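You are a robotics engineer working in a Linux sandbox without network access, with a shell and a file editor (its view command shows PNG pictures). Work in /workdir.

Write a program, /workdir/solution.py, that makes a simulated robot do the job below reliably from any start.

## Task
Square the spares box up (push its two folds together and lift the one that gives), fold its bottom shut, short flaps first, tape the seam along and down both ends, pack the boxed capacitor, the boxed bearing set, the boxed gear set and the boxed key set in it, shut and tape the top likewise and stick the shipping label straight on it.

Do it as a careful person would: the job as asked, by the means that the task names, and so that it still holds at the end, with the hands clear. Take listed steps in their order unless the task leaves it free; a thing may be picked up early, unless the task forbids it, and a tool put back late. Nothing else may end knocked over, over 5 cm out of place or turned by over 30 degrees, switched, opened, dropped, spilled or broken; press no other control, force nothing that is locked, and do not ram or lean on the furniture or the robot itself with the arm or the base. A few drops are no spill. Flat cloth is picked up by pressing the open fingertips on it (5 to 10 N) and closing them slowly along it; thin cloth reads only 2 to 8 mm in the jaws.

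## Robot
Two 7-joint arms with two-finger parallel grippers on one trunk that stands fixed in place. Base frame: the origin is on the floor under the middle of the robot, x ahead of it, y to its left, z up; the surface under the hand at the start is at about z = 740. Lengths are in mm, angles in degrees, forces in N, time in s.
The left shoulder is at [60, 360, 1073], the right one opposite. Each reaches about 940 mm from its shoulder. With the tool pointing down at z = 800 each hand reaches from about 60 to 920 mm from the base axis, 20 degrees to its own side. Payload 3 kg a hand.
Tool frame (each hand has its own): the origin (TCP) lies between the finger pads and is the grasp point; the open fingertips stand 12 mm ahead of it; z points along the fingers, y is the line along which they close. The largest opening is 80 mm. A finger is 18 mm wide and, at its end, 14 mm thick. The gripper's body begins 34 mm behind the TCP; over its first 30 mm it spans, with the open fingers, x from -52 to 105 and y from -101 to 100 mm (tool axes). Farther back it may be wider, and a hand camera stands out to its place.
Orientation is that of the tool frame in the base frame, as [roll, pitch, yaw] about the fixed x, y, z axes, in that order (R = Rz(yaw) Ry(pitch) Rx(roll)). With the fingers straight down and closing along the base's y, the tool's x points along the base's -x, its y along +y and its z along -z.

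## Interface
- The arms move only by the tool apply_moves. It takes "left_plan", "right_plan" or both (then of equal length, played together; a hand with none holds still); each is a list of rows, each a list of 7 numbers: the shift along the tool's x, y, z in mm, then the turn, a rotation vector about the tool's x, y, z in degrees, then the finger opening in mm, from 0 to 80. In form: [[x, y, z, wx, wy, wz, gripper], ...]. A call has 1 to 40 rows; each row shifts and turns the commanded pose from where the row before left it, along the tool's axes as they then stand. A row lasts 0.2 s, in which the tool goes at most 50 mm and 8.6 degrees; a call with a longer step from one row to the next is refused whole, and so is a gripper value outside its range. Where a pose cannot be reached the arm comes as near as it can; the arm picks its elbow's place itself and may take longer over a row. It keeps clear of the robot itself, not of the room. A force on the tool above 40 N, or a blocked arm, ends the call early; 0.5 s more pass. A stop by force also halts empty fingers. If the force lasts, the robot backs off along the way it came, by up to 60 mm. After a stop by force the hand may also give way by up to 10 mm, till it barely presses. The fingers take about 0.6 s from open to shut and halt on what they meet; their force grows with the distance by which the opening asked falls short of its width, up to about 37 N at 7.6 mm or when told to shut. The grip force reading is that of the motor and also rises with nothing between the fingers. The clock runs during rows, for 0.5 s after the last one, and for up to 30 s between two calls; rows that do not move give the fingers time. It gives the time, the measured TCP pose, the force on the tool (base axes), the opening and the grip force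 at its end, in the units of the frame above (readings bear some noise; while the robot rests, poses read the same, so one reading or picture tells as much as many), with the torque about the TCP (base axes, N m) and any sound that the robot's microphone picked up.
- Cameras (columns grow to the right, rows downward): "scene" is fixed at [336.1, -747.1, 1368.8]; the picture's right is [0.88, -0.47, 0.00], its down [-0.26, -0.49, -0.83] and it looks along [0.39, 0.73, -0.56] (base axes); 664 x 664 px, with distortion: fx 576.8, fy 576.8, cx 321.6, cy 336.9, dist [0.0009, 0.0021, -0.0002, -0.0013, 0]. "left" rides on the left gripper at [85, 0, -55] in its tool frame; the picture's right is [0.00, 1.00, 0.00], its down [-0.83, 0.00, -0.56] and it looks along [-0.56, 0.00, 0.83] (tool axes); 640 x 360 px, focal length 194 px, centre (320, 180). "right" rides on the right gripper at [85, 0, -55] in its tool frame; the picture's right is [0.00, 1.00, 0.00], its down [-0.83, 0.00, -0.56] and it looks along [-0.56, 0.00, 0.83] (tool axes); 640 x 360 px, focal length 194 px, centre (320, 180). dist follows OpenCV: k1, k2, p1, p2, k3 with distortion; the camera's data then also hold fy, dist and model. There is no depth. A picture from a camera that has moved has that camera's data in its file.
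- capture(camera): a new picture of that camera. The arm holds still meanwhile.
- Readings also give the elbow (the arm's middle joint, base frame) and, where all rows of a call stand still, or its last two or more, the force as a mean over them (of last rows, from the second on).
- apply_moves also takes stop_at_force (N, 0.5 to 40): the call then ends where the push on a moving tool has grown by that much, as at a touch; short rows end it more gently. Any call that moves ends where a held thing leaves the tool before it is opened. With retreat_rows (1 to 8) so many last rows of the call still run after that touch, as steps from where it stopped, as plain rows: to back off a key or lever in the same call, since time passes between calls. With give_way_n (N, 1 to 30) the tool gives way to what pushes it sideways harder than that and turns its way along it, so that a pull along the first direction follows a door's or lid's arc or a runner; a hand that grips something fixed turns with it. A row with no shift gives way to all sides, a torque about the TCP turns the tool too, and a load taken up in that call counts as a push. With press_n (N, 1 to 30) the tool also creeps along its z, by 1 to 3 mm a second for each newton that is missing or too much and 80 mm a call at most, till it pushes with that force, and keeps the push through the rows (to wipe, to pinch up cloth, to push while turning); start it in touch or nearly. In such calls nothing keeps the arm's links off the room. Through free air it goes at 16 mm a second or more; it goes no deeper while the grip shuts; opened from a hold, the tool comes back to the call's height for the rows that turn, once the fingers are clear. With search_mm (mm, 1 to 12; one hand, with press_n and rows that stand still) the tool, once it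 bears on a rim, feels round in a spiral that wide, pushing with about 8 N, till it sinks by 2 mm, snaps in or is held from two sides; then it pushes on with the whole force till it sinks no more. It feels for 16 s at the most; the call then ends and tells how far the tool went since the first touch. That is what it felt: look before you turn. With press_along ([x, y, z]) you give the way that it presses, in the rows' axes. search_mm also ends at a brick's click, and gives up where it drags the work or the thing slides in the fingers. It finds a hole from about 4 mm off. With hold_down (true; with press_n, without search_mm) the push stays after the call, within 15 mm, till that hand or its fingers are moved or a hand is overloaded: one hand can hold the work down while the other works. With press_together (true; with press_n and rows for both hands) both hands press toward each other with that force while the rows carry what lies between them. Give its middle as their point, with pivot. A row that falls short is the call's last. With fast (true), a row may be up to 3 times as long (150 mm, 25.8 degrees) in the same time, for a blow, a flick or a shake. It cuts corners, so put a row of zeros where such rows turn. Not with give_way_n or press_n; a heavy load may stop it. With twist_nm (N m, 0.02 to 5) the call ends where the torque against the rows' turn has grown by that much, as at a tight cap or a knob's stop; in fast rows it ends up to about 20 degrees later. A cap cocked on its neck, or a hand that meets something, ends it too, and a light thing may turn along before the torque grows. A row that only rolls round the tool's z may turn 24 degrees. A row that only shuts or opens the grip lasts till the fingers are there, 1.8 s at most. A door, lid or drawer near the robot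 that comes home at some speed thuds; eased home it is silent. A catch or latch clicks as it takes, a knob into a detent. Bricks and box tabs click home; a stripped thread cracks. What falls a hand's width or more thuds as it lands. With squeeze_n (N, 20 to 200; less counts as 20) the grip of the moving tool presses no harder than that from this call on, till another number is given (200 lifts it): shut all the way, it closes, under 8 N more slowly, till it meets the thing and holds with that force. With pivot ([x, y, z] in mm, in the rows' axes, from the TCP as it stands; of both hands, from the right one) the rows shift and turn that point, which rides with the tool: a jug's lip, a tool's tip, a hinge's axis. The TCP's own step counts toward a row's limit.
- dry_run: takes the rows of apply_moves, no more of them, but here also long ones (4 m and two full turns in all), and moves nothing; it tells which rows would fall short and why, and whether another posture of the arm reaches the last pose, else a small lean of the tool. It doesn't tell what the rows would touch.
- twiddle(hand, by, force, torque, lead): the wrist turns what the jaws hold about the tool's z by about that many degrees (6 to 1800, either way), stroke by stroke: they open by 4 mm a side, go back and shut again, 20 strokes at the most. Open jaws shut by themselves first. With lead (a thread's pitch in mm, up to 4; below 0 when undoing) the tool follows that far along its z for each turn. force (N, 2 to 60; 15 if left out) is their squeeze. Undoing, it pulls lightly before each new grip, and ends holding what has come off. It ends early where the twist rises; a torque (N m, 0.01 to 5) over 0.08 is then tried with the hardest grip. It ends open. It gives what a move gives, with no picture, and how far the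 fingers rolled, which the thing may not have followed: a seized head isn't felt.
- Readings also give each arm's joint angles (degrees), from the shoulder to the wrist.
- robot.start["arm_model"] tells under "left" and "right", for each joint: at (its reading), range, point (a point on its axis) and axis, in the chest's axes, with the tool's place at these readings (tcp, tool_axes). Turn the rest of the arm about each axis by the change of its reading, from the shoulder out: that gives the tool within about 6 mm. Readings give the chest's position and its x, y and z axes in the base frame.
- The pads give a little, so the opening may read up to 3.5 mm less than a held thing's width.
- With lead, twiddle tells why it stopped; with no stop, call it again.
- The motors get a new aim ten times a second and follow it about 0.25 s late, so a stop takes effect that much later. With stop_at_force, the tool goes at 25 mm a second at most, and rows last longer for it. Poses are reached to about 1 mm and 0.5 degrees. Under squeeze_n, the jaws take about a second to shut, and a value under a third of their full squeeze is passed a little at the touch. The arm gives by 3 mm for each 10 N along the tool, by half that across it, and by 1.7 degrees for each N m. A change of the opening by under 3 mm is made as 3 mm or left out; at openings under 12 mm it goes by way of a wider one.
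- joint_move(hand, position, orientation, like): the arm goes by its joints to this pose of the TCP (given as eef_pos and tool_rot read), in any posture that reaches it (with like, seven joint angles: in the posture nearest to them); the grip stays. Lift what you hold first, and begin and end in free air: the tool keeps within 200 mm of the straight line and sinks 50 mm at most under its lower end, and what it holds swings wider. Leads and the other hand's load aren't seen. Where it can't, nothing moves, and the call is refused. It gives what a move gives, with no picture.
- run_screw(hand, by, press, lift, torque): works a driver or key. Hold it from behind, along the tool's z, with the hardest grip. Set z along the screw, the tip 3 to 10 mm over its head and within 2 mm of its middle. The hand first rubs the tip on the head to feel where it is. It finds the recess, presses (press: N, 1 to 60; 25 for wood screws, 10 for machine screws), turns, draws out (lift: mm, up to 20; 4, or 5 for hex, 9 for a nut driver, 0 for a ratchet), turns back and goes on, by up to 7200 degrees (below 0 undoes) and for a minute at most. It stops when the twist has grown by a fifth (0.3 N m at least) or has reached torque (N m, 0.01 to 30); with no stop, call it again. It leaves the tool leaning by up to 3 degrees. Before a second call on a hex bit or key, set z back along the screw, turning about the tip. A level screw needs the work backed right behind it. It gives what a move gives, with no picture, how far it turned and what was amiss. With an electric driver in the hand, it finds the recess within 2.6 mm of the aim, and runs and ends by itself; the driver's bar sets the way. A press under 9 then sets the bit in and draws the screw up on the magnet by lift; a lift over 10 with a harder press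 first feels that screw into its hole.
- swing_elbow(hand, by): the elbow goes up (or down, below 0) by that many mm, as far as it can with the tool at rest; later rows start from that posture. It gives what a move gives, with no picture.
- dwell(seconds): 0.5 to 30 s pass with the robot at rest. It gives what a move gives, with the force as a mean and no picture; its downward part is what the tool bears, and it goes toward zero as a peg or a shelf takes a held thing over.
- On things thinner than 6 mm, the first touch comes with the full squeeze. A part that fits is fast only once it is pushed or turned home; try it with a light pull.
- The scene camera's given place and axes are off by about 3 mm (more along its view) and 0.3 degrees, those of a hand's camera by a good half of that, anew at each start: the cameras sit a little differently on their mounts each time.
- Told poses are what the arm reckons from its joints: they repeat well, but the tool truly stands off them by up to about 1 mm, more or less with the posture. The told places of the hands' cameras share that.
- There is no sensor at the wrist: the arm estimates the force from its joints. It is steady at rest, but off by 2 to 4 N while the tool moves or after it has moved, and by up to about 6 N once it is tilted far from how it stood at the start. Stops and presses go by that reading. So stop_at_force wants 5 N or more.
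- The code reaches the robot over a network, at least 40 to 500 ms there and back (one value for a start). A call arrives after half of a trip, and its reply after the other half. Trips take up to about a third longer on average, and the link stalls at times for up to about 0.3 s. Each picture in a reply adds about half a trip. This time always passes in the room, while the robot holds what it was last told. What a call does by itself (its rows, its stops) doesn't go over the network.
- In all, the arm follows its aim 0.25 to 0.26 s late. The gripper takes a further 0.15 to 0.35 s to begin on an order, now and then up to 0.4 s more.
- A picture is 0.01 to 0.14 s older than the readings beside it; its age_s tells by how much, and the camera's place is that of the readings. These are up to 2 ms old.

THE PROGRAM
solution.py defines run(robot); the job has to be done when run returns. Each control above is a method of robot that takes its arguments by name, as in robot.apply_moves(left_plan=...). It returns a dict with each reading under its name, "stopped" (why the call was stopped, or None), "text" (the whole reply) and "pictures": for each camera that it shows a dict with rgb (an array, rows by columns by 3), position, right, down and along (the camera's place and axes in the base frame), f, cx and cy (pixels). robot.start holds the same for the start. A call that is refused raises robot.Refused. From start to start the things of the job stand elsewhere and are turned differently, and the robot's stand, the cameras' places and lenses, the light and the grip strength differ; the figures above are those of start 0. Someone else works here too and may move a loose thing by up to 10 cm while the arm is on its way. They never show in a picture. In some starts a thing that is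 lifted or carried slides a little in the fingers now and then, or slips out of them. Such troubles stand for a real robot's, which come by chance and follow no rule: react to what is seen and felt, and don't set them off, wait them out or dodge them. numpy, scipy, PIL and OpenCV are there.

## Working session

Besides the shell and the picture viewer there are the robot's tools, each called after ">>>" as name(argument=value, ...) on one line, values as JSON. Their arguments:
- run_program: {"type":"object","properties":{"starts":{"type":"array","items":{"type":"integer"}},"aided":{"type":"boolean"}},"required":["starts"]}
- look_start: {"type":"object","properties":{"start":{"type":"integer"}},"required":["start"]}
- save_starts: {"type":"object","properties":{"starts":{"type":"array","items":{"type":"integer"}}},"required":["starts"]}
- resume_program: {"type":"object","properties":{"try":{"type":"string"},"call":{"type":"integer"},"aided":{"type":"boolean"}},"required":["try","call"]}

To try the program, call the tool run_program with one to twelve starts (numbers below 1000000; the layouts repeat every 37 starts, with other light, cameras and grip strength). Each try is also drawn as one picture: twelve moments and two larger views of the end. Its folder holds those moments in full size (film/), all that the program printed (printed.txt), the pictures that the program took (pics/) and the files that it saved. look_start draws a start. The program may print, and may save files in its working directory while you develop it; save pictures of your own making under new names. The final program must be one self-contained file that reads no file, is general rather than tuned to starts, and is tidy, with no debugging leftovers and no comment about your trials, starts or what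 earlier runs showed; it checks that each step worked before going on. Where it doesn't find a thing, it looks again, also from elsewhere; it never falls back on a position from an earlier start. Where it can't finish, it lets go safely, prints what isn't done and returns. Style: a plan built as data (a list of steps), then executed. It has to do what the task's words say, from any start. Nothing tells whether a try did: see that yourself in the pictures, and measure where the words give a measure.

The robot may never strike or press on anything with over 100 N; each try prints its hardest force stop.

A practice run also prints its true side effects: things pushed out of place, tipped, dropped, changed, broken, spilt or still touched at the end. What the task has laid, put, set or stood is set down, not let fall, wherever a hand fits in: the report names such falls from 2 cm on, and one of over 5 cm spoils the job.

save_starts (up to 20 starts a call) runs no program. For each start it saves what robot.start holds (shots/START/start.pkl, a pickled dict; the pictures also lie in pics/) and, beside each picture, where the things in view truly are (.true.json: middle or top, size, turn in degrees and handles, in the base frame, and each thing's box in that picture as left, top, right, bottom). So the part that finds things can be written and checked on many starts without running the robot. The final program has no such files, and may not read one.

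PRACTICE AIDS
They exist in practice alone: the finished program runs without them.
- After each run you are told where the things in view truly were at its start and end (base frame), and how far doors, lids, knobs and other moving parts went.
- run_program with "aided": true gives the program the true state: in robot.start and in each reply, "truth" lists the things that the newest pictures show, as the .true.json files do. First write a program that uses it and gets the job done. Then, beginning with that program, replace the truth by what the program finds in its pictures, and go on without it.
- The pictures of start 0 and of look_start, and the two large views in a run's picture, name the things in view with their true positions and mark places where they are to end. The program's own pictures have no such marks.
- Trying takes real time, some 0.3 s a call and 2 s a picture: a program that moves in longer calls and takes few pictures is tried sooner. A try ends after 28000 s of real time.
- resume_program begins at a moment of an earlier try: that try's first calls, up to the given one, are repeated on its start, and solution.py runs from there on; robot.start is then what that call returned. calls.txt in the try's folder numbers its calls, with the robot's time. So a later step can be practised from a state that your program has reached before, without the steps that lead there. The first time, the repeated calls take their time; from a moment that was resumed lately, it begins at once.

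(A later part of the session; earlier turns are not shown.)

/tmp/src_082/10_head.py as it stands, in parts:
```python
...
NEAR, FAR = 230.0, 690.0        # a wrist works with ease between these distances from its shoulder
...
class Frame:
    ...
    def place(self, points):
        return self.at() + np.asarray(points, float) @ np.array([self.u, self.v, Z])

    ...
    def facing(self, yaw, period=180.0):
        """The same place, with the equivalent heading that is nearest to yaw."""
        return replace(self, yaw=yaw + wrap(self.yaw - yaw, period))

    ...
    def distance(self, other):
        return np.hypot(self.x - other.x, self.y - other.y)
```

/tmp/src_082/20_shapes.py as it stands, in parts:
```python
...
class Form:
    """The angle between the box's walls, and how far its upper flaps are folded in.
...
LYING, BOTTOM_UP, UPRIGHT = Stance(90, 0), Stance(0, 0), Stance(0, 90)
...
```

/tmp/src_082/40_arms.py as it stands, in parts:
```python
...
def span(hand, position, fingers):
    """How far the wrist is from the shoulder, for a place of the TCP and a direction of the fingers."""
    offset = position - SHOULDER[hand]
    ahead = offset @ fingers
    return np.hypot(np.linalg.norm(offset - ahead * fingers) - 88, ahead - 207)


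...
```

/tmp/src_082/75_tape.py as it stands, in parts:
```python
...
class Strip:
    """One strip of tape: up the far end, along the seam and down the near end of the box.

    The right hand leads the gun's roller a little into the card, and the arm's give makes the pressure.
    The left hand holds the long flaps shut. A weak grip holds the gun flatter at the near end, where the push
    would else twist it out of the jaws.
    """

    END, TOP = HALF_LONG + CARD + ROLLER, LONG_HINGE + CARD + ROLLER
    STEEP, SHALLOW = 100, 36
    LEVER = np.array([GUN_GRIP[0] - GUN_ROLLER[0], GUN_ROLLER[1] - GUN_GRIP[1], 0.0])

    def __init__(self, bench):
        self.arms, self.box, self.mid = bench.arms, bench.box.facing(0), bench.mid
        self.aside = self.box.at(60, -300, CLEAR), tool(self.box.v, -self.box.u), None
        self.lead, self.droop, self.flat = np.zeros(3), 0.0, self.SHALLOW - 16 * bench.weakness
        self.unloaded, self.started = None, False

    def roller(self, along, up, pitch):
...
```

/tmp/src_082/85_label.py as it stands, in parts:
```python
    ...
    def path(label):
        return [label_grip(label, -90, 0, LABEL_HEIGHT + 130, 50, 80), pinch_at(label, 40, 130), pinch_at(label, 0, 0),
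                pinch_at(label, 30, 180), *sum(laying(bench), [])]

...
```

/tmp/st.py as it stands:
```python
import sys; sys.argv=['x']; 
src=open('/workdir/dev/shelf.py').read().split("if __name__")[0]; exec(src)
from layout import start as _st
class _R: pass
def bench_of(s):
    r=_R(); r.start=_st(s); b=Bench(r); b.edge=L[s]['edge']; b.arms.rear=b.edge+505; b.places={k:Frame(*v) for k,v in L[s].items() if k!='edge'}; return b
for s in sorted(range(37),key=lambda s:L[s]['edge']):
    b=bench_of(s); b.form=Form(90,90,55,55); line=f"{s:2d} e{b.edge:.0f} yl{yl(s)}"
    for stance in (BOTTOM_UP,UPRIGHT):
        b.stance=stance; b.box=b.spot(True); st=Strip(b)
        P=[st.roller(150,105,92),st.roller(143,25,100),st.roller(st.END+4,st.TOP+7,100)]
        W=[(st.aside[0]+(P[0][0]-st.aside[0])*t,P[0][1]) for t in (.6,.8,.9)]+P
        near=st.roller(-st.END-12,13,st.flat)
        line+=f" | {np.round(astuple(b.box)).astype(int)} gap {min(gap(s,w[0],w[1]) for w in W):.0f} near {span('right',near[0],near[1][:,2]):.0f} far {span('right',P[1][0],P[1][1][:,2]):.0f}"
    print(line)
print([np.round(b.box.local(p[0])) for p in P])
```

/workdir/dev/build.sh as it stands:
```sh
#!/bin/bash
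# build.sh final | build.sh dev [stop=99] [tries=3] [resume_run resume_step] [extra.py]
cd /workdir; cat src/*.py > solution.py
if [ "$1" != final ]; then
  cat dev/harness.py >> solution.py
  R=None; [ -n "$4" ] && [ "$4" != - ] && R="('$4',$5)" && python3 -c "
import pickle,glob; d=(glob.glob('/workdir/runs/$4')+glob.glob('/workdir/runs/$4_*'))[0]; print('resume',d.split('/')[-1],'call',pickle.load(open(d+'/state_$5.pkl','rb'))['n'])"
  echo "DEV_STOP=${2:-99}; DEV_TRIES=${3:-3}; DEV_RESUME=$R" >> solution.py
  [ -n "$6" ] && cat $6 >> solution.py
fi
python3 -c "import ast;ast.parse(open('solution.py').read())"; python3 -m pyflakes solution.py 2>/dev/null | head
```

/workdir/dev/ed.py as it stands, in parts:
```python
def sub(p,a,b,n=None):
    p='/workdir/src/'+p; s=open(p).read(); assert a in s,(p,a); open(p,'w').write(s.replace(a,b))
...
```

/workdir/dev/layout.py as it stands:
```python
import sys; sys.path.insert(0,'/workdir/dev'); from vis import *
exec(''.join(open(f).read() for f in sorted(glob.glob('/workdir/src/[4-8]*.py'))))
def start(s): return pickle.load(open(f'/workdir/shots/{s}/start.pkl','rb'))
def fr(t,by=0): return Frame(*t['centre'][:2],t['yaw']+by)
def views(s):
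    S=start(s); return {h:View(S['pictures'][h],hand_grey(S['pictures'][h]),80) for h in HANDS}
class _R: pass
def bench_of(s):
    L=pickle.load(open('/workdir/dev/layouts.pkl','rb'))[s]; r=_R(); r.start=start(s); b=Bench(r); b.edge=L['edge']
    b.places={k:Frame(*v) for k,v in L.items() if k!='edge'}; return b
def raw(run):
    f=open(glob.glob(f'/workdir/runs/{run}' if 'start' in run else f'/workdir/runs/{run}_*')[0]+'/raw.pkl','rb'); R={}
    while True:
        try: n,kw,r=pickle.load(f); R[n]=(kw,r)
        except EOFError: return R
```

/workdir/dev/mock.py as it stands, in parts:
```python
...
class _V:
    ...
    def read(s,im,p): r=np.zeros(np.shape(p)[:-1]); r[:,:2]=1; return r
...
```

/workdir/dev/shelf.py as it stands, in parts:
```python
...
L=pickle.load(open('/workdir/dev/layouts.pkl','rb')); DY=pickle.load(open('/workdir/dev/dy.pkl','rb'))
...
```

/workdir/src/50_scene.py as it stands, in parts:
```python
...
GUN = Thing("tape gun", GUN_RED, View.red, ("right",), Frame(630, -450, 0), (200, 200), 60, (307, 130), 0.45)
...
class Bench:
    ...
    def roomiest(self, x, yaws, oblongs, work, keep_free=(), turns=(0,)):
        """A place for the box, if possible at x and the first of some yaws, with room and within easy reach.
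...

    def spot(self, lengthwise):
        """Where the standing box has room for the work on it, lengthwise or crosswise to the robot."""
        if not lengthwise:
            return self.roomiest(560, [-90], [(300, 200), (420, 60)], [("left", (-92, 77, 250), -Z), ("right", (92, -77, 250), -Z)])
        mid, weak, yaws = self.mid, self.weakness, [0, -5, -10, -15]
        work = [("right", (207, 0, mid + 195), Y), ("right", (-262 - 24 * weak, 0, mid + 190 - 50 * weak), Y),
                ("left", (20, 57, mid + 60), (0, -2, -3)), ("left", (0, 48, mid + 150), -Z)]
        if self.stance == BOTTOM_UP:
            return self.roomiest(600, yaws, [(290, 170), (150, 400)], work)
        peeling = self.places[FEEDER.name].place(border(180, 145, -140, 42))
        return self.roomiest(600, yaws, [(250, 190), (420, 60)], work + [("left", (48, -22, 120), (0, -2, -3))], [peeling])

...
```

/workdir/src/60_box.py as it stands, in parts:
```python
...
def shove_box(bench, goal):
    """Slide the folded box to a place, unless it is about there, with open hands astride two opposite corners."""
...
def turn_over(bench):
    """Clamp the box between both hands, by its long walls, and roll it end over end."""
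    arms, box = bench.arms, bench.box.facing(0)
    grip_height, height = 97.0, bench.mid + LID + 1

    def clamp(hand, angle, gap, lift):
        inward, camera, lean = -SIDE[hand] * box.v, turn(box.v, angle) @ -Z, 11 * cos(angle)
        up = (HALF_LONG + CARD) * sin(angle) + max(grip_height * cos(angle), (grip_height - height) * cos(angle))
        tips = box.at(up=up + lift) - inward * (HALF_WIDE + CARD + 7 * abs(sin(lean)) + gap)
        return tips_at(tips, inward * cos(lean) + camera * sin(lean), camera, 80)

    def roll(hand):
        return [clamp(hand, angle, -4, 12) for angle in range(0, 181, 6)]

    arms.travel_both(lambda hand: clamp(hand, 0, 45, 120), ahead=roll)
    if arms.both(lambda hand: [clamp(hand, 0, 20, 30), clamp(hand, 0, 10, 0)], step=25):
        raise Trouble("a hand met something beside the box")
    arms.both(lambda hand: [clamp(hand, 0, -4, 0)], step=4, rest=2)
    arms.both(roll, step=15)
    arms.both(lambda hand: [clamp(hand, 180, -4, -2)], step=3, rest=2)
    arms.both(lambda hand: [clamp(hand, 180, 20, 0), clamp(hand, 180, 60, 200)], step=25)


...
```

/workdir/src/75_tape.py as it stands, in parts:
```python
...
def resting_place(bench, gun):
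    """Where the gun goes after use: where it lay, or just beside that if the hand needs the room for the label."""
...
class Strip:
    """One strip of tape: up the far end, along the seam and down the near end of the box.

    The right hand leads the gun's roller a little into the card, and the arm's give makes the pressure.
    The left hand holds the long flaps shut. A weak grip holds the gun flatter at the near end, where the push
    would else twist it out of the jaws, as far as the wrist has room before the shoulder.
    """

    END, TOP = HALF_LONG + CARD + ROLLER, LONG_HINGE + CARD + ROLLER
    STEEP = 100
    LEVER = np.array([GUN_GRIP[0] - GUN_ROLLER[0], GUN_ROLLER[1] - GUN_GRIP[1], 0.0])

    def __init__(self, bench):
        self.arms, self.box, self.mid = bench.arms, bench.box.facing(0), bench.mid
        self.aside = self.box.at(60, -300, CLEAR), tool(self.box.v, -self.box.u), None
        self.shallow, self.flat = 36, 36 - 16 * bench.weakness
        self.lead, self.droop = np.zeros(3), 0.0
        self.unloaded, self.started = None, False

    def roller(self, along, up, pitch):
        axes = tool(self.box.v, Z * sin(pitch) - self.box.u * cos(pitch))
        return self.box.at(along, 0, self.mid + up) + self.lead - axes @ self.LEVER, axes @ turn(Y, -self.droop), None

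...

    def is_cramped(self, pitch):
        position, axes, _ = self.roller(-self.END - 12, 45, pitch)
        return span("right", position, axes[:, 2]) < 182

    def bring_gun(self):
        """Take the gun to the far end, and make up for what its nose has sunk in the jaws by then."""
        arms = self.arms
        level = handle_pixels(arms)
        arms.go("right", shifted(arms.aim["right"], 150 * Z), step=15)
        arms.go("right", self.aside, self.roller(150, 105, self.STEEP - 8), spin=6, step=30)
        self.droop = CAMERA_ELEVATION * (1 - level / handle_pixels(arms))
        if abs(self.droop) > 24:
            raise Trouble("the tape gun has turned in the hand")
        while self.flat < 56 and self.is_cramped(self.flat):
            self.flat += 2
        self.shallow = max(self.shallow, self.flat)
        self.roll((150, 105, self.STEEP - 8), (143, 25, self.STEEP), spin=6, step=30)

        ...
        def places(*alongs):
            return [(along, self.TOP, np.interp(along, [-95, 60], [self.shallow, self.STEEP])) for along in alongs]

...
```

```bash
cd /workdir; cat dev/shelf.py | head -30; cat > /tmp/st3.py <<'E'
exec(open('/tmp/st.py').read().split('for s in sorted')[0])
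def spans(b,box,d):
    b.box=box; st=Strip(b); st.droop=d
    N=[st.roller(-st.END-12,u,st.flat) for u in (st.TOP,45,13)]+[st.roller(-st.END-12,st.TOP+8,st.shallow)]
    F=[st.roller(150,105,92),st.roller(143,25,100)]
    return f"{min(span('right',n[0],n[1][:,2]) for n in N):.0f}/{max(span('right',n[0],n[1][:,2]) for n in F):.0f}"
for s in sorted(range(37),key=lambda s:L[s]['edge']):
    b=bench_of(s); b.form=Form(90,90,55,55); b.stance=BOTTOM_UP; b.weakness=.6; line=f"{s:2d} e{b.edge:.0f}"
    mid,weak=b.mid,b.weakness
    work = [("right", (207, 0, mid + 195), Y), ("right", (-262 - 24 * weak, 0, mid + 190 - 50 * weak), Y),
                ("left", (20, 57, mid + 60), (0, -2, -3)), ("left", (0, 48, mid + 150), -Z)]
    A=b.roomiest(600,[0,-5,-10,-15],[(290,170),(150,400)],work); B=b.roomiest(600,[0,-5,-10,-15],[(290,170)],work)
    b.stance=UPRIGHT; C=b.spot(True); b.stance=BOTTOM_UP
    for F in (A,B): line+=f" | {np.round(astuple(F)).astype(int)} {spans(b,F,5)} {spans(b,F,19)}"
    b.stance=UPRIGHT
    line+=f" || {np.round(astuple(C)).astype(int)} {spans(b,C,5)} {spans(b,C,19)}"
    print(line, 'SHOVE' if A.distance(B)>=35 or abs(A.yaw-B.yaw)>=12 else '')
E
cd dev; python3 /tmp/st3.py
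```

```text
import sys,glob,pickle,re; sys.path.insert(0,'/workdir/dev')
exec(open('/workdir/dev/vw.py').read())
L=pickle.load(open('/workdir/dev/layouts.pkl','rb')); DY=pickle.load(open('/workdir/dev/dy.pkl','rb'))
def yl(s): (a,l),(b,r)=DY[s]; return l if a>b else r+1250
def gap(s,p,A):
    B=p+HAND[:,:3]@A.T; B=np.vstack([B,p-260*A[:,2]]); rad=np.r_[HAND[:,3],45]
    lo,hi=np.array([L[s]['edge']+505,-2000,1075]),np.array([2000,yl(s)-880,1260])
    return (np.linalg.norm(np.maximum(np.maximum(lo-B,B-hi),0),axis=1)-rad).min()
if __name__=='__main__':
  res=[]
  for d in sorted(sum([glob.glob(f'/workdir/runs/{r}_*') for r in sys.argv[1:]],[])):
    run=d.split('/')[-1]; R=raw(run); s=int(run.split('start')[1])%37; names={}
    for l in open(d+'/log.txt'):
        m=re.match(r'(\d+) t\S+ \S+ (\S+)',l)
        if m: names[int(m[1])]=re.sub(r':\d+','',m[2])
    out=[]
    for n,(kw,r) in R.items():
        if 'right_eef_pos' not in r: continue
        p=np.array(r['right_eef_pos']); A=Rotation.from_euler('xyz',r['right_tool_rot'],degrees=True).as_matrix()
        out.append((round(gap(s,p,A)),n,np.round(p).astype(int).tolist(),names.get(n)))
    res.append((min(out),run,round(L[s]['edge']),yl(s)))
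  for r in sorted(res)[:16]: print(r)
13 e335 | [ 635 -150  -15] 195/639 197/650 | [590 -60 -15] 235/597 244/609 || [590 -60 -15] 244/602 260/608 SHOVE
23 e335 | [620 -90 -15] 226/625 237/636 | [605 -75 -15] 230/611 240/622 || [605 -90 -15] 228/614 240/621 
 0 e385 | [605 -75 -15] 230/611 240/622 | [605 -15   0] 221/681 214/692 || [590 -15   0] 224/670 217/676 SHOVE
 3 e385 | [605 -75 -15] 230/611 240/622 | [590  15   0] 232/673 231/684 || [590   0   0] 234/673 229/680 SHOVE
 4 e385 | [605 -45 -10] 230/635 241/646 | [590  15   0] 232/673 231/684 || [590  60   0] 279/689 282/696 SHOVE
 5 e385 | [515  15 -10] 249/559 251/570 | [590  30   0] 243/677 244/688 || [575 120 -10] 371/654 387/661 SHOVE
 8 e385 | [575 -45 -15] 242/585 249/596 | [590  15   0] 232/673 231/684 || [590  75  -5] 311/673 323/680 SHOVE
 9 e385 | [500  60   0] 229/600 240/612 | [605 -45 -10] 230/635 241/646 || [575 -45 -10] 225/609 237/616 SHOVE
15 e385 | [545  30  -5] 242/613 253/624 | [590  75   0] 280/690 285/701 || [545 150   0] 337/682 350/689 SHOVE
18 e385 | [ 590 -210    0] 158/654 110/664 | [ 650 -120  -15] 226/654 230/665 || [ 635 -120   -5] 210/682 189/688 SHOVE
21 e385 | [ 620 -165    0] 180/682 141/692 | [605 -75 -15] 230/611 240/622 || [620 -75  -5] 218/670 209/677 SHOVE
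26 e385 | [515  30  -5] 233/584 241/595 | [605 -15   0] 221/681 214/692 || [530  30   0] 223/623 233/630 SHOVE
34 e385 | [ 650 -135  -15] 216/654 218/665 | [605 -45 -10] 230/635 241/646 || [605 -60  -5] 216/657 211/664 SHOVE
36 e385 | [ 650 -120  -15] 226/654 230/665 | [605 -15  -5] 234/660 238/672 || [575   0   0] 224/658 222/665 SHOVE
16 e435 | [605 -15  -5] 234/660 238/672 | [590  15   0] 232/673 231/684 || [560  60   0] 263/661 271/668 
19 e435 | [605 -15   0] 221/681 214/692 | [590  15   0] 232/673 231/684 || [590  60   0] 279/689 282/696 
20 e435 | [605 -45 -10] 230/635 241/646 | [590  15   0] 232/673 231/684 || [590  60   0] 279/689 282/696 SHOVE
22 e435 | [ 665 -135  -10] 218/689 206/700 | [605 -15   0] 221/681 214/692 || [605 -30   0] 225/681 214/688 SHOVE
24 e435 | [605   0   0] 231/684 226/695 | [590  15   0] 232/673 231/684 || [560 135   0] 329/689 340/696 
25 e435 | [605 -75 -15] 230/611 240/622 | [590  15   0] 232/673 231/684 || [590  15   0] 244/676 242/683 SHOVE
27 e435 | [ 650 -120  -15] 226/654 230/665 | [605 -15  -5] 234/660 238/672 || [605 -45   0] 217/679 202/685 SHOVE
32 e435 | [ 635 -105  -15] 225/639 233/650 | [605 -15   0] 221/681 214/692 || [590  15   0] 244/676 242/683 SHOVE
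 1 e485 | [610 -30   0] 215/683 205/694 | [610   0   0] 234/689 229/700 || [610  75  -5] 320/692 331/699 
 2 e485 | [ 640 -165    0] 200/702 161/712 | [625 -60 -10] 231/653 237/664 || [610 -60   0] 213/682 195/688 SHOVE
 6 e485 | [640 -75  -5] 220/686 210/697 | [610   0   0] 234/689 229/700 || [610 -15   0] 238/689 228/696 SHOVE
 7 e485 | [610   0   0] 234/689 229/700 | [610   0   0] 234/689 229/700 || [610 135 -15] 426/672 433/678 
10 e485 | [610 -15   0] 224/685 217/696 | [610   0   0] 234/689 229/700 || [610 -15   0] 238/689 228/696 
11 e485 | [640 -75 -10] 231/666 233/677 | [610   0   0] 234/689 229/700 || [610 -15   0] 238/689 228/696 SHOVE
12 e485 | [610   0   0] 234/689 229/700 | [610   0   0] 234/689 229/700 || [610 -15   0] 238/689 228/696 
14 e485 | [610 -30   0] 215/683 205/694 | [625 -60 -15] 253/632 264/643 || [ 625 -105    0] 209/692 180/698 SHOVE
28 e485 | [625 -60 -10] 231/653 237/664 | [610   0   0] 234/689 229/700 || [610 -15   0] 238/689 228/696 SHOVE
29 e485 | [625 -60 -10] 231/653 237/664 | [610   0   0] 234/689 229/700 || [610 -15   0] 238/689 228/696 SHOVE
30 e485 | [625 -45  -5] 226/675 223/686 | [610   0   0] 234/689 229/700 || [610  45  -5] 296/683 304/690 SHOVE
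33 e485 | [ 625 -210    0] 192/689 145/699 | [ 655 -135  -15] 220/659 222/670 || [ 625 -150    0] 202/690 163/696 SHOVE
35 e485 | [625 -90 -15] 229/630 240/641 | [625 -45 -10] 243/655 250/666 || [610 -60   0] 213/682 195/688 SHOVE
17 e535 | [ 660 -105  -10] 229/684 223/695 | [675 -45 -15] 296/684 305/695 || [675   0 -15] 340/694 352/701 SHOVE
31 e535 | [ 660 -135  -15] 224/664 225/675 | [675 -60 -15] 285/682 293/693 || [675 -75 -15] 285/684 291/691 SHOVE
```

```bash
cd /workdir; cp -r src /tmp/src_083; python3 - <<'E'
import sys; sys.path.insert(0,'dev')
from ed import sub
sub('75_tape.py','''    would else twist it out of the jaws, as far as the wrist has room before the shoulder.
''','''    would else twist it out of the jaws.
''')
sub('75_tape.py','''    def is_cramped(self, pitch):
        position, axes, _ = self.roller(-self.END - 12, 45, pitch)
        return span("right", position, axes[:, 2]) < 182

''','')
sub('75_tape.py','''        while self.flat < 56 and self.is_cramped(self.flat):
            self.flat += 2
        self.shallow = max(self.shallow, self.flat)
''','')
sub('75_tape.py','''    STEEP = 100
''','''    STEEP, SHALLOW = 100, 36
''')
sub('75_tape.py','''        self.shallow, self.flat = 36, 36 - 16 * bench.weakness
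''','''        self.flat = self.SHALLOW - 16 * bench.weakness
''')
s=open('src/75_tape.py').read().replace('self.shallow','self.SHALLOW'); open('src/75_tape.py','w').write(s)
sub('50_scene.py','''    def spot(self, lengthwise):
        """Where the standing box has room for the work on it, lengthwise or crosswise to the robot."""
''','''    def spot(self, lengthwise, turning=False):
        """Where the standing box has room for the work on it, lengthwise or crosswise to the robot.

        The bottom is taped where there is room for turning the box over, unless that cramps the arm at the near end.
        """
''')
sub('50_scene.py','''        work = [("right", (207, 0, mid + 195), Y), ("right", (-262 - 24 * weak, 0, mid + 190 - 50 * weak), Y),
                ("left", (20, 57, mid + 60), (0, -2, -3)), ("left", (0, 48, mid + 150), -Z)]
        if self.stance == BOTTOM_UP:
            return self.roomiest(600, yaws, [(290, 170), (150, 400)], work)
''','''        near_end = -262 - 24 * weak, 0, mid + 190 - 50 * weak
        work = [("right", (207, 0, mid + 195), Y), ("right", near_end, Y),
                ("left", (20, 57, mid + 60), (0, -2, -3)), ("left", (0, 48, mid + 150), -Z)]
        if self.stance == BOTTOM_UP:
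            roomy = self.roomiest(600, yaws, [(290, 170), (150, 400)], work)
            cramped = span("right", roomy.place(near_end), roomy.v) < NEAR - 22
            return self.roomiest(600, yaws, [(290, 170)], work) if cramped and not turning else roomy
''')
sub('60_box.py','''    arms, box = bench.arms, bench.box.facing(0)
    grip_height''','''    shove_box(bench, bench.spot(lengthwise=True, turning=True))
    arms, box = bench.arms, bench.box.facing(0)
    grip_height''')
E
diff /tmp/src_082/75_tape.py src/75_tape.py
cat > /tmp/st4.py <<'E'
exec(open('/tmp/st.py').read().split('for s in sorted')[0])
for s in sorted(range(37),key=lambda s:L[s]['edge']):
    line=f"{s:2d} e{L[s]['edge']:.0f}"
    for w in (0,.5,1):
        b=bench_of(s); b.form=Form(90,90,55,55); b.stance=BOTTOM_UP; b.weakness=w
        A=b.spot(True); b.places[GUN.name]=resting_place(b,b.places[GUN.name]); B=b.spot(True,True)
        line+=f" | {np.round(astuple(A)).astype(int)}"+(f' -> {np.round(astuple(B)).astype(int)}' if A.distance(B)>=35 or abs(A.yaw-B.yaw)>=12 else '')
    print(line)
E
dev/build.sh final; cd dev; python3 /tmp/st4.py
```

```text
166c166,167
<         self.lead, self.droop, self.flat = np.zeros(3), 0.0, self.SHALLOW - 16 * bench.weakness
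---
>         self.flat = self.SHALLOW - 16 * bench.weakness
>         self.lead, self.droop = np.zeros(3), 0.0
13 e335 | [ 635 -150  -15] | [590 -60 -15] -> [ 635 -150  -15] | [590 -60 -15] -> [ 635 -150  -15]
23 e335 | [620 -90 -15] | [620 -90 -15] | [620 -75 -15]
 0 e385 | [620 -90 -15] | [605 -75 -15] | [605 -75 -15]
 3 e385 | [605 -75 -15] | [605 -75 -15] | [605 -75 -15]
 4 e385 | [605 -30   0] | [605 -30  -5] | [605 -45 -10]
 5 e385 | [515  15 -10] | [515  15 -10] | [515  15 -10]
 8 e385 | [605 -30   0] | [575 -45 -15] | [575 -45 -15]
 9 e385 | [500  60   0] | [500  60   0] | [530 -30 -15]
15 e385 | [545  15  -5] | [545  30  -5] | [545  30  -5]
18 e385 | [ 650 -135  -15] -> [ 590 -210    0] | [ 650 -120  -15] -> [ 590 -210    0] | [ 665 -135  -15] -> [ 590 -210    0]
21 e385 | [ 620 -165    0] | [620 -90 -15] -> [ 620 -165    0] | [635 -75 -10] -> [ 620 -165    0]
26 e385 | [515  30  -5] | [515  30  -5] | [515  60   0]
34 e385 | [ 650 -135  -15] | [ 650 -135  -15] | [ 650 -135  -15]
36 e385 | [ 650 -120  -15] | [ 650 -120  -15] | [ 650 -120  -15]
16 e435 | [605 -30   0] | [590 -15  -5] | [605 -15  -5]
19 e435 | [605 -15   0] | [605 -15   0] | [605 -15  -5]
20 e435 | [620 -45   0] | [605 -45 -10] | [605 -45 -10]
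22 e435 | [ 650 -135   -5] | [ 665 -135  -10] | [ 665 -120  -10]
24 e435 | [590   0   0] | [605   0   0] | [605   0   0]
25 e435 | [620 -90 -15] | [605 -75 -15] | [605 -75 -15]
27 e435 | [ 650 -135   -5] | [ 650 -120  -15] | [ 650 -120  -15]
32 e435 | [ 635 -105  -15] | [ 635 -105  -15] | [ 635 -105  -15]
 1 e485 | [610 -30   0] | [610 -30   0] | [610 -15   0]
 2 e485 | [ 640 -165    0] | [ 640 -165    0] | [ 640 -165    0]
 6 e485 | [625 -75   0] | [640 -75  -5] | [625 -90 -15]
 7 e485 | [610   0   0] | [610   0   0] | [610 -15   0]
10 e485 | [610 -30   0] | [610 -15   0] | [610 -15   0]
11 e485 | [625 -75 -10] | [640 -75 -10] | [640 -75 -10]
12 e485 | [610   0   0] | [610   0   0] | [610 -15   0]
14 e485 | [610 -30   0] | [610 -30   0] | [610 -30   0]
28 e485 | [625 -60   0] | [625 -60 -10] | [625 -60 -10]
29 e485 | [625 -75   0] | [625 -60 -10] | [625 -60 -10]
30 e485 | [610 -45   0] | [625 -45  -5] | [625 -45  -5]
33 e485 | [ 625 -210    0] | [ 625 -210    0] | [ 655 -120  -15] -> [ 625 -210    0]
35 e485 | [ 640 -150    0] | [ 655 -135  -15] | [625 -90 -15]
17 e535 | [ 660 -105  -10] | [ 660 -105  -10] | [ 660 -105  -10]
31 e535 | [ 660 -150  -10] | [ 660 -135  -10] | [ 660 -135  -15]
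```

```bash
cd /workdir; cat > /tmp/st5.py <<'E'
exec(open('/tmp/st.py').read().split('for s in sorted')[0])
def spans(b,box,d):
    b.box=box; st=Strip(b); st.droop=d
    N=[st.roller(-st.END-12,u,st.flat) for u in (st.TOP,45,13)]+[st.roller(-st.END-12,st.TOP+8,st.SHALLOW)]
    return min(span('right',n[0],n[1][:,2]) for n in N)
R=[]
for s in range(37):
    for w in (0,.5,1):
        b=bench_of(s); b.form=Form(90,90,55,55); b.stance=BOTTOM_UP; b.weakness=w
        A=b.spot(True,True); ne=(-262-24*w,0,b.mid+190-50*w)
        R.append((round(span('right',A.place(ne),A.v)),s,w,round(spans(b,A,8)),round(spans(b,A,19)),np.round(astuple(A)).astype(int).tolist()))
for r in sorted(R)[:32]: print(r)
E
cd dev; python3 /tmp/st5.py
```

```text
(175, 18, 1, 138, 99, [590, -210, 0])
(181, 18, 0.5, 150, 114, [590, -210, 0])
(189, 18, 0, 168, 135, [590, -210, 0])
(194, 21, 1, 161, 130, [620, -165, 0])
(199, 13, 1, 189, 196, [635, -150, -15])
(201, 21, 0.5, 174, 144, [620, -165, 0])
(203, 13, 0.5, 195, 198, [635, -150, -15])
(207, 33, 1, 171, 133, [625, -210, 0])
(210, 13, 0, 205, 203, [635, -150, -15])
(211, 21, 0, 192, 165, [620, -165, 0])
(214, 2, 1, 181, 149, [640, -165, 0])
(214, 33, 0.5, 184, 149, [625, -210, 0])
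(220, 34, 1, 210, 217, [650, -135, -15])
(221, 2, 0.5, 194, 164, [640, -165, 0])
(222, 14, 1, 204, 200, [610, -30, 0])
(223, 33, 0, 202, 170, [625, -210, 0])
(224, 34, 0.5, 216, 219, [650, -135, -15])
(227, 1, 0.5, 213, 206, [610, -30, 0])
(227, 14, 0.5, 213, 206, [610, -30, 0])
(227, 31, 0.5, 212, 204, [660, -135, -10])
(227, 32, 1, 222, 234, [635, -105, -15])
(228, 27, 1, 221, 229, [650, -120, -15])
(228, 30, 0, 218, 208, [610, -45, 0])
(228, 31, 1, 218, 223, [660, -135, -15])
(228, 35, 0.5, 220, 222, [655, -135, -15])
(228, 36, 1, 221, 229, [650, -120, -15])
(229, 0, 1, 231, 240, [605, -75, -15])
(229, 3, 1, 231, 240, [605, -75, -15])
(229, 6, 0, 217, 202, [625, -75, 0])
(229, 9, 0.5, 233, 240, [500, 60, 0])
(229, 22, 0, 216, 199, [650, -135, -5])
(229, 23, 0.5, 228, 237, [620, -90, -15])
```

```bash
cd /workdir; python3 - <<'E'
import sys; sys.path.insert(0,'dev')
from ed import sub
sub('50_scene.py','< NEAR - 22','< NEAR - 5')
sub('75_tape.py','''        self.flat = self.SHALLOW - 16 * bench.weakness
        self.lead, self.droop = np.zeros(3), 0.0
''','''        self.lead, self.droop, self.flat = np.zeros(3), 0.0, self.SHALLOW - 16 * bench.weakness
''')
E
cat dev/harness.py; cat dev/mock.py | head -120; grep -n "shove\|turn_over" dev/mock.py
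```

```text
# ======== DEV HARNESS
import pickle as _pk, glob as _glob, sys as _sys, json as _json
np.set_printoptions(precision=1,suppress=True,linewidth=200)
_T={}
class _Proxy:
    def __init__(s,robot,n,start):
        s._r=robot; s.n=n; s.start=start; s.Refused=robot.Refused; s.t=0; s.log=open('log.txt','w'); s.raw=open('raw.pkl','wb')
    def __getattr__(s,name):
        f=getattr(s._r,name)
        def call(**kw):
            try: r=f(**kw)
            except s.Refused as e:
                s.log.write(f'REFUSED {name} {e}\n'); s.log.flush(); print('   refused',name,str(e)[:120]); raise
            s.n+=1; s.t=r.get('time',s.t)
            if name=='capture' and s.t!=getattr(s,'__dict__').get('tt'): _T.clear(); s.tt=s.t
            for t in r.get('truth',[]): _T[t['name'].replace('spares box ','')]=t
            who=[]; fr=_sys._getframe(1)
            while fr and len(who)<4:
                if fr.f_code.co_name not in('move','go','both','<lambda>','<dictcomp>','<listcomp>'): who.append(f'{fr.f_code.co_name}:{fr.f_lineno}')
                fr=fr.f_back
            L=f"{s.n} t{s.t} {name} {'<'.join(who[:3])}"
            if name=='capture':
                L+=' '+kw['camera']
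                if 'truth' in r: _pk.dump(dict(_T),open(f'truth_{s.n}.pkl','wb'))
            elif 'left_eef_pos' in r:
                L+=''.join(f" | {h[0]} {np.array(r[h+'_eef_pos'])} F{np.array(r[h+'_ft_force'])} w{r[h+'_width']}" for h in HANDS)
            if 'left_eef_pos' in r: _pk.dump((s.n,kw,{k:v for k,v in r.items() if k!='pictures'}),s.raw); s.raw.flush()
            ex=[l for l in r['text'].split('\n') if l and not l.startswith(('time','left_','right_','chest','left joints','right joints','hardest','stops so far'))] if name!='capture' else []
            if r.get('stopped'): L+=f" STOP {r['stopped']}"
            s.log.write(L+''.join('\n      >> '+l[:300] for l in ex)+'\n'); s.log.flush()
            return r
        return call
def _truth(bench):
    t=_T.get('spares box')
    if not t or bench.box is None: return ''
    g=lambda n:round(_T.get(n,{}).get('now',-99)); a=t['yaw']; cor=_T.get('left wall',{}).get('now',90)
    c=Frame(*t['centre'][:2],a); s=-1 if bench.stance==UPRIGHT else 1
    c=c.moved(76.75*cos(cor),0 if bench.stance==LYING else s*76.75*sin(cor)); e='top' if bench.stance==UPRIGHT else 'bottom'
    return f"e{np.array([bench.box.x-c.x,bench.box.y-c.y,wrap(bench.box.yaw-a,180)])} {np.round(astuple(bench.form)).astype(int)}/{cor} {[g(f'{w} {e} flap') for w in('left','right','front','back')]}".replace('  ',' ').replace(', ',' ')
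_fit,_refine=fit,refine
def fit(*a,**k):
    r=_fit(*a,**k); _ROBOT.log.write(f'      fit {np.array(astuple(r[0]))} q{r[1]:.2f}\n'); return r
def refine(*a,**k):
    r=_refine(*a,**k); _ROBOT.log.write(f'      fit refined {np.array(astuple(r[0]))} {r[1]} q{r[2]:.2f}\n'); return r
def run(robot):
    global _ROBOT
    first=0
    if DEV_RESUME:
        d=(_glob.glob(f'/workdir/runs/{DEV_RESUME[0]}')+_glob.glob(f'/workdir/runs/{DEV_RESUME[0]}_*'))[0]; st=_pk.load(open(f'{d}/state_{DEV_RESUME[1]}.pkl','rb')); first=DEV_RESUME[1]
        _ROBOT=_Proxy(robot,st['n'],st['start']); bench=Bench(_ROBOT); bench.arms.aim=st['aim']; bench.arms.reply=st['reply']
        def back(v): return Load(*v[1:]) if isinstance(v,tuple) and v[:1]==('Load',) else globals()[v[0]](*v[1:]) if isinstance(v,tuple) and v[:1] in(('Frame',),('Form',),('Stance',)) else Frame(*v[1:]) if isinstance(v,tuple) and v[:1]==('F',) else {k:back(x) for k,x in v.items()} if isinstance(v,dict) else v
        bench.__dict__.update(back(st['bench'])); bench.arms.rear=(bench.edge or np.inf)+505
        for k,v in st.get('sets',{}).items(): setattr(bench,k,{p for p in PARTS if p.name in v})
        if 'form' not in st['bench']: bench.stance,bench.form=BOTTOM_UP,Form(90,65)
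    else:
        _ROBOT=_Proxy(robot,0,robot.start); bench=Bench(_ROBOT)
    def flat(v): return (type(v).__name__,*astuple(v)) if isinstance(v,(Frame,Form,Stance,Load)) else {k:flat(x) for k,x in v.items()} if isinstance(v,dict) else v
    def save(i):
      with suppress(Exception): _pk.dump(dict(n=_ROBOT.n,start=dict(_ROBOT.start),aim=bench.arms.aim,reply=dict(bench.arms.reply),bench=flat({k:v for k,v in bench.__dict__.items() if k not in("arms","views","neighbours","handled","stowed")}),sets={k:[p.name for p in getattr(bench,k)] for k in("handled","stowed")}),open(f'state_{i}.pkl','wb'))
    for i,step in enumerate(PLAN):
        if i<first: continue
        save(i)
        if i>=DEV_STOP: break
        _ROBOT.log.write(f'== {i} {step.name}\n'); n0=_ROBOT.n
        ok=attempt(bench,replace(step,tries=min(step.tries,DEV_TRIES)))
        L=f'{i}@{n0} {step.name[:14]} t{_ROBOT.t:.0f} '+_truth(bench); open('steps.txt','a').write(L+'\n')
        if not ok: print('FAILED',L); return
    save(len(PLAN)); print('end',L)
"""Kinematic dry run of the whole plan on saved layouts: mock.py [starts]"""
import sys; sys.path.insert(0,'/workdir/dev'); from layout import *
exec(''.join(open(f).read() for f in sorted(glob.glob('/workdir/src/*.py'))))
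exec('def bench_of'+open('/workdir/dev/layout.py').read().split('def bench_of')[1])
class _R: pass
from collections import defaultdict
def chain(m,q):
    T=Rotation.from_rotvec(m.axes*(q-m.zero)[:,None],degrees=True).as_matrix(); R,s,P=np.eye(3),np.zeros(3),[]
    for p,o in zip(m.points,T): P.append(R@p+s); s,R=s+R@(p-o@p),R@o
    return P
def ik(m,pos,ax,q):
    for c in range(12):
        tcp,A,J,_=m.forward(q); e=np.r_[(pos-tcp)/300,Rotation.from_matrix(ax@A.T).as_rotvec()]
        I=J.T@np.linalg.inv(J@J.T+1e-4*np.eye(6)); r=-0.1*((2*q-m.low-m.high)/(m.high-m.low))**7*(c<1)
        d=I@e+r-I@J@r; z=np.abs(d).max(); q=np.clip(q+np.degrees(d)*min(1,0.3/(z+1e-9)),m.low,m.high)
        if z<2e-3 and c>=1: break
    tcp,A,J,_=m.forward(q); return q,np.linalg.norm(pos-tcp)+5*angle_between(ax,A)
HS=np.array([(0,y,-z,20) for y in(-82,-45,0,45,82) for z in(54,88)]+[(90,0,-62,17),(55,0,-62,12),(-40,0,-60,15),(0,0,-130,44),(0,0,-170,46),(0,0,-215,48),(0,0,-255,48)],float)
GS=np.array([(-(a-GUN_GRIP[0]),b-GUN_GRIP[1],0,r) for a,b,r in[(-140,-18,14),(-110,-18,14),(-80,-18,14),(36,9,54),(100,-35,25),(142,-52,13)]],float)
def boxdist(S,fr,size,z0,z1):
    L=fr.local(S[:,:3]); d=np.abs(L-(0,0,(z0+z1)/2))-(size[0]/2,size[1]/2,(z1-z0)/2)
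    return (np.linalg.norm(np.maximum(d,0),axis=1)+np.minimum(d.max(1),0)-S[:,3]).min()
def gundist(S,g):
    L=g.local(S[:,:3]); d=np.column_stack([np.linalg.norm(L[:,:2]-(36,9),axis=1)-54,L[:,2]-58])
    return min((np.linalg.norm(np.maximum(d,0),axis=1)+np.minimum(d.max(1),0)-S[:,3]).min(),boxdist(S,g.moved(-85,-18),(135,22),0,44),boxdist(S,g.moved(100,-35),(110,60),0,58))
class Fake:
    class Refused(Exception): pass
    def __init__(s,S):
        s.start=S; s.m={h:ArmModel(S,h) for h in HANDS}; s.q={h:np.array(S[h+'_joint angles'],float) for h in HANDS}
        s.p={h:[np.array(S[h+'_eef_pos'],float),Rotation.from_euler('xyz',S[h+'_tool_rot'],degrees=True).as_matrix(),80] for h in HANDS}; s.rec={}; s.sph={}; s.rows=0; s.swings=[]
    def reply(s):
        r={'stopped':None,'text':''}
        for h in HANDS: r.update({h+'_eef_pos':s.p[h][0],h+'_tool_rot':Rotation.from_matrix(s.p[h][1]).as_euler('xyz',degrees=True),h+'_joint angles':s.q[h],h+'_width':s.p[h][2],h+'_ft_force':np.zeros(3),h+'_gripper_force':float(__import__('os').environ.get('GF',30))})
        return r
    def who(s):
        f=sys._getframe(2); W=[]
        while f:
            n=f.f_code.co_name
            if n in('one','<module>'): break
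            if n not in('move','go','both','<lambda>','<dictcomp>','<listcomp>','apply_moves','joint_move','cross','roll','travel_both','hover','_lay','follow'): W.append(n)
            f=f.f_back
        return '<'.join(W[:2])
    def note(s,k,v,w):
        k=(s.step,k)
        if k not in s.rec or v<s.rec[k][0]: s.rec[k]=(v,w)
    def spheres(s,h):
        p,A,w=s.p[h]; P=chain(s.m[h],s.q[h]); loc=np.vstack([HS,[(0,k*(w/2+7),z,8) for k in(-1,1) for z in(4,-15)]])
        hand=np.column_stack([p+loc[:,:3]@A.T,loc[:,3]]); arm=np.array([[*(P[3]+(P[4]-P[3])*t),55] for t in(0,.2,.4,.6,.8,1)])
        gun=np.column_stack([p+GS[:,:3]@A.T,GS[:,3]]) if h=='right' and s.b.loads.get(h,Load(0)).width==22 else np.zeros((0,4))
        return hand,arm,gun,P
    def check(s,hs,w):
        b=s.b; D=lambda a,c:(np.linalg.norm(a[:,None,:3]-c[None,:,:3],axis=2)-a[:,None,3]-c[None,:,3]).min()
        for h in HANDS:
            if h in hs or h not in s.sph: s.sph[h]=s.spheres(h)
        s.note('arms',D(np.vstack(s.sph['left'][:3]),np.vstack(s.sph['right'][:3])),w)
        for h in hs:
            hand,arm,gun,P=s.sph[h]; S=np.vstack([hand,arm,gun]); q=s.q[h]; m=s.m[h]; W=h[0]+':'+w
            mg=np.minimum(q-m.low,m.high-q); s.note('joint',mg.min(),W+f' q{mg.argmin()+1}')
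            s.note('table',(np.vstack([hand[:-4],arm])@(0,0,1,-1)).min()-740,W); s.note('elbow',P[3][2]-1073,W); s.note('stretch',720-np.linalg.norm(P[4]-P[0]),W); s.note('body',min(np.linalg.norm(S[:,:2],axis=1)-S[:,3]),W)
            if len(gun): s.note('handle',D(gun,arm),W)
            if not any(n in w for n in('take_label',)): s.note('feeder',boxdist(S,b.places['label'].moved(15),(145,120),0,75),W)
            if not any(n in w for n in('take_part','take<')): s.note('board',boxdist(S,b.places['picking board'],(200,220),0,46 if s.i<16 else 12),W)
            if not len(gun) and not any(n in w for n in('take_gun','put_gun_back','put_back')): s.note('gun',gundist(S,b.places['tape gun']),W+(' hand' if gundist(hand,b.places['tape gun'])<gundist(arm,b.places['tape gun']) else ' arm'))
            o=b.edge-335; hgt=S[:,2]-740; ok=hgt-S[:,3]<265
            if ok.any(): s.note('leaflet',((902+o+0.36*hgt-S[:,0])*0.94-S[:,3])[ok].min(),W)
            s.note('shelf',boxdist(S,Frame(1045+o,-795+30+(b.places['label'].y+345+b.places['tape gun'].y+488)/2,0),(400,800),350,510),W)
    def apply_moves(s,left_plan=None,right_plan=None,**k):
        pl={h:p for h,p in zip(HANDS,(left_plan,right_plan)) if p}; w=s.who(); n=len(next(iter(pl.values()))); acc=0; s.rows+=n
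        for i in range(n):
            for h,p in pl.items():
                r=np.array(p[i]); P=s.p[h]; P[0]=P[0]+P[1]@r[:3]; P[1]=P[1]@Rotation.from_rotvec(r[3:6],degrees=True).as_matrix(); P[2]=r[6]; acc+=np.linalg.norm(r[:3])+5*np.linalg.norm(r[3:6])
            if acc>25 or (i==n-1 and acc):
                acc=0
                for h in pl: s.q[h],e=ik(s.m[h],*s.p[h][:2],s.q[h]); s.note('miss',-e,h[0]+':'+w)
                s.check(pl,w)
        return s.reply()
    def joint_move(s,hand,position,orientation,like):
        if s.b.loads.get(hand,Load(0)).width==1: raise s.Refused('label')
        s.swings.append(s.step); s.p[hand][:2]=np.array(position),Rotation.from_euler('xyz',orientation,degrees=True).as_matrix(); s.q[hand],e=ik(s.m[hand],*s.p[hand][:2],np.array(like)); w=s.who(); s.note('miss',-e,hand[0]+':'+w); s.check([hand],w); return s.reply()
    def swing_elbow(s,hand,by):
        m=s.m[hand]
        for _ in range(80):
            q=s.q[hand]; N=np.linalg.svd(m.forward(q)[2])[2][-1]; c=[ik(m,*s.p[hand][:2],q+k*3*N)[0] for k in(-1,1)]; z=[m.forward(x)[3][3][2] for x in c]
            if max(z)<m.forward(q)[3][3][2]+.3: break
            s.q[hand]=c[int(np.argmax(z))]
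        return s.reply()
    def dwell(s,seconds): return s.reply()
class _V:
    eye=np.zeros(3); warmth=0
    def __getattr__(s,n): return lambda *a,**k:None
    def read(s,im,p): r=np.zeros(np.shape(p)[:-1]); r[:,:2]=1; return r
Arms.look=lambda s,h:_V()
fit=lambda ev,shape,guess,*a,**k:(guess,1.0); refine=lambda ev,sh,fr,*a,**k:(fr,(),1.0); slot_side=lambda *a:1; blobs=lambda *a:[]
match=lambda ev,st,form,guess,*a:(guess,st,form,0.9+1e-4*(form.corner+form.short+form.left+form.right)+0.03*(st!=B.stance))
check_pinch=lambda *a:None; Bench.holds=lambda s,h:h in s.loads; Bench.search=lambda s,t:s.views_from(470,-50,410)
FLAT,TRAY,GUN,FEEDER=[replace(t,looks=lambda v:None) for t in(FLAT,TRAY,GUN,FEEDER)]
def _lay(s,places,normal,push,give): s.lead=s.lead-normal*(s.lead@normal+7); s.roll(*places,step=6)
Strip.lay=lambda s,*a:(_lay(s,*a),setattr(s,'started',True)); _hp=iter([80,80*float(__import__('os').environ.get('DR',1))]*999); handle_pixels=lambda a:next(_hp)
_ow=open_wide
def open_wide(b,stray=None):
    b.arms.robot.note('slide',-1,'slide'); _ow(b,stray); b.form=replace(b.form,left=-35,right=-35)
_pg=part_grip
def part_grip(b,*a):
    r=_pg(b,*a); b.arms.robot.note('clear',r[1],'grip'); return r
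_crowding=crowding
def one(s,last=99):
    global B
    T=truth(s); R=Fake(start(s)); b=B=R.b=bench_of(s); b.arms=Arms(R); b.arms.rear=b.edge+505
    t=T.get('spares box'); 
    if not t: return None
    b.places['flat box']=Frame(*t['centre'][:2],t['yaw']).moved(76.75)
    Bench.find_part=lambda s,v,part,least:(Carton(part.size,12),Frame(*T['boxed '+part.name]['centre'][:2],T['boxed '+part.name]['yaw']))
    global crowding
    def crowding(bench,grip,c=_crowding):
        r=c(bench,grip)
        if sys._getframe(1).f_code.co_name=='take_part': R.note('crowd',-r,'take')
        return r
    spots={}
    for i,st in enumerate(PLAN[:last]):
        R.step=R.i=i
```

```bash
cd /workdir; nproc; (OMP_NUM_THREADS=1 GF=24 python3 dev/mock.py 2 13 14 17 18 21 31 33 34 > /tmp/mock_a.txt 2>&1 &) ; OMP_NUM_THREADS=1 GF=20 DR=1.8 python3 dev/mock.py 2 13 14 17 18 21 31 33 34 > /tmp/mock_b.txt 2>&1; sleep 5; cat /tmp/mock_a.txt; echo; cat /tmp/mock_b.txt
```

```text
2
2 [4, 4, 10, 10, 11, 11, 12, 14, 17, 17, 23] 2988 31
14 [4, 4, 10, 10, 11, 11, 12, 14, 17, 23, 24] 2920 27
21 [4, 4, 10, 10, 11, 11, 12, 12, 14, 15, 17, 17, 21, 23] 2929 31
31 [10, 10, 11, 11, 12, 12, 14, 14, 16, 17, 17, 23] 2898 25
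34 [4, 4, 10, 10, 11, 11, 12, 13, 14, 15, 17, 17, 23] 2912 16
13 [4, 4, 8, 10, 10, 11, 11, 12, 14, 17, 17, 21, 23] 2919 32
17 [10, 10, 11, 11, 12, 12, 14, 14, 17, 17, 23] 2910 26
18 [4, 4, 10, 10, 10, 11, 11, 12, 12, 13, 14, 15, 16, 17, 17, 23, 24] 2905 31
33 [10, 10, 10, 10, 11, 11, 12, 14, 17, 17, 23, 24] 2964 30
board 1 l:open_box n1 0@21
clear 12 grip n3 -8@14 1@14 12@33
feeder 10 r:turn_over n1 3@13
gun 1 r:open_box hand n3 0@13 3@18 5@34
gun 10 r:turn_over hand n1 8@18
stretch 12 l:take<take_part n1 5@14
stretch 24 l:lay_label<stick_label n1 5@31

board 1 l:open_box n1 0@21
clear 12 grip n3 -8@14 1@14 12@33
feeder 10 r:turn_over n1 3@13
gun 1 r:open_box hand n3 0@13 3@18 5@34
gun 10 r:turn_over hand n1 8@18
joint 8 r:near_end<tape_seam q5 n3 0@13 0@14 3@34
joint 21 r:near_end<tape_seam q4 n7 0@33 2@14 2@18 3@2 3@34 4@13
joint 21 r:near_end<tape_seam q5 n1 0@17
miss 8 r:near_end<tape_seam n2 -50@13 -16@14
miss 21 r:near_end<tape_seam n1 -7@17
stretch 12 l:take<take_part n1 5@14
stretch 24 l:lay_label<stick_label n1 5@31
```

```bash
cd /workdir; dev/build.sh dev 99 5; rm -rf /tmp/src_084; cp -r src /tmp/src_084
```

```text
(no output)
```

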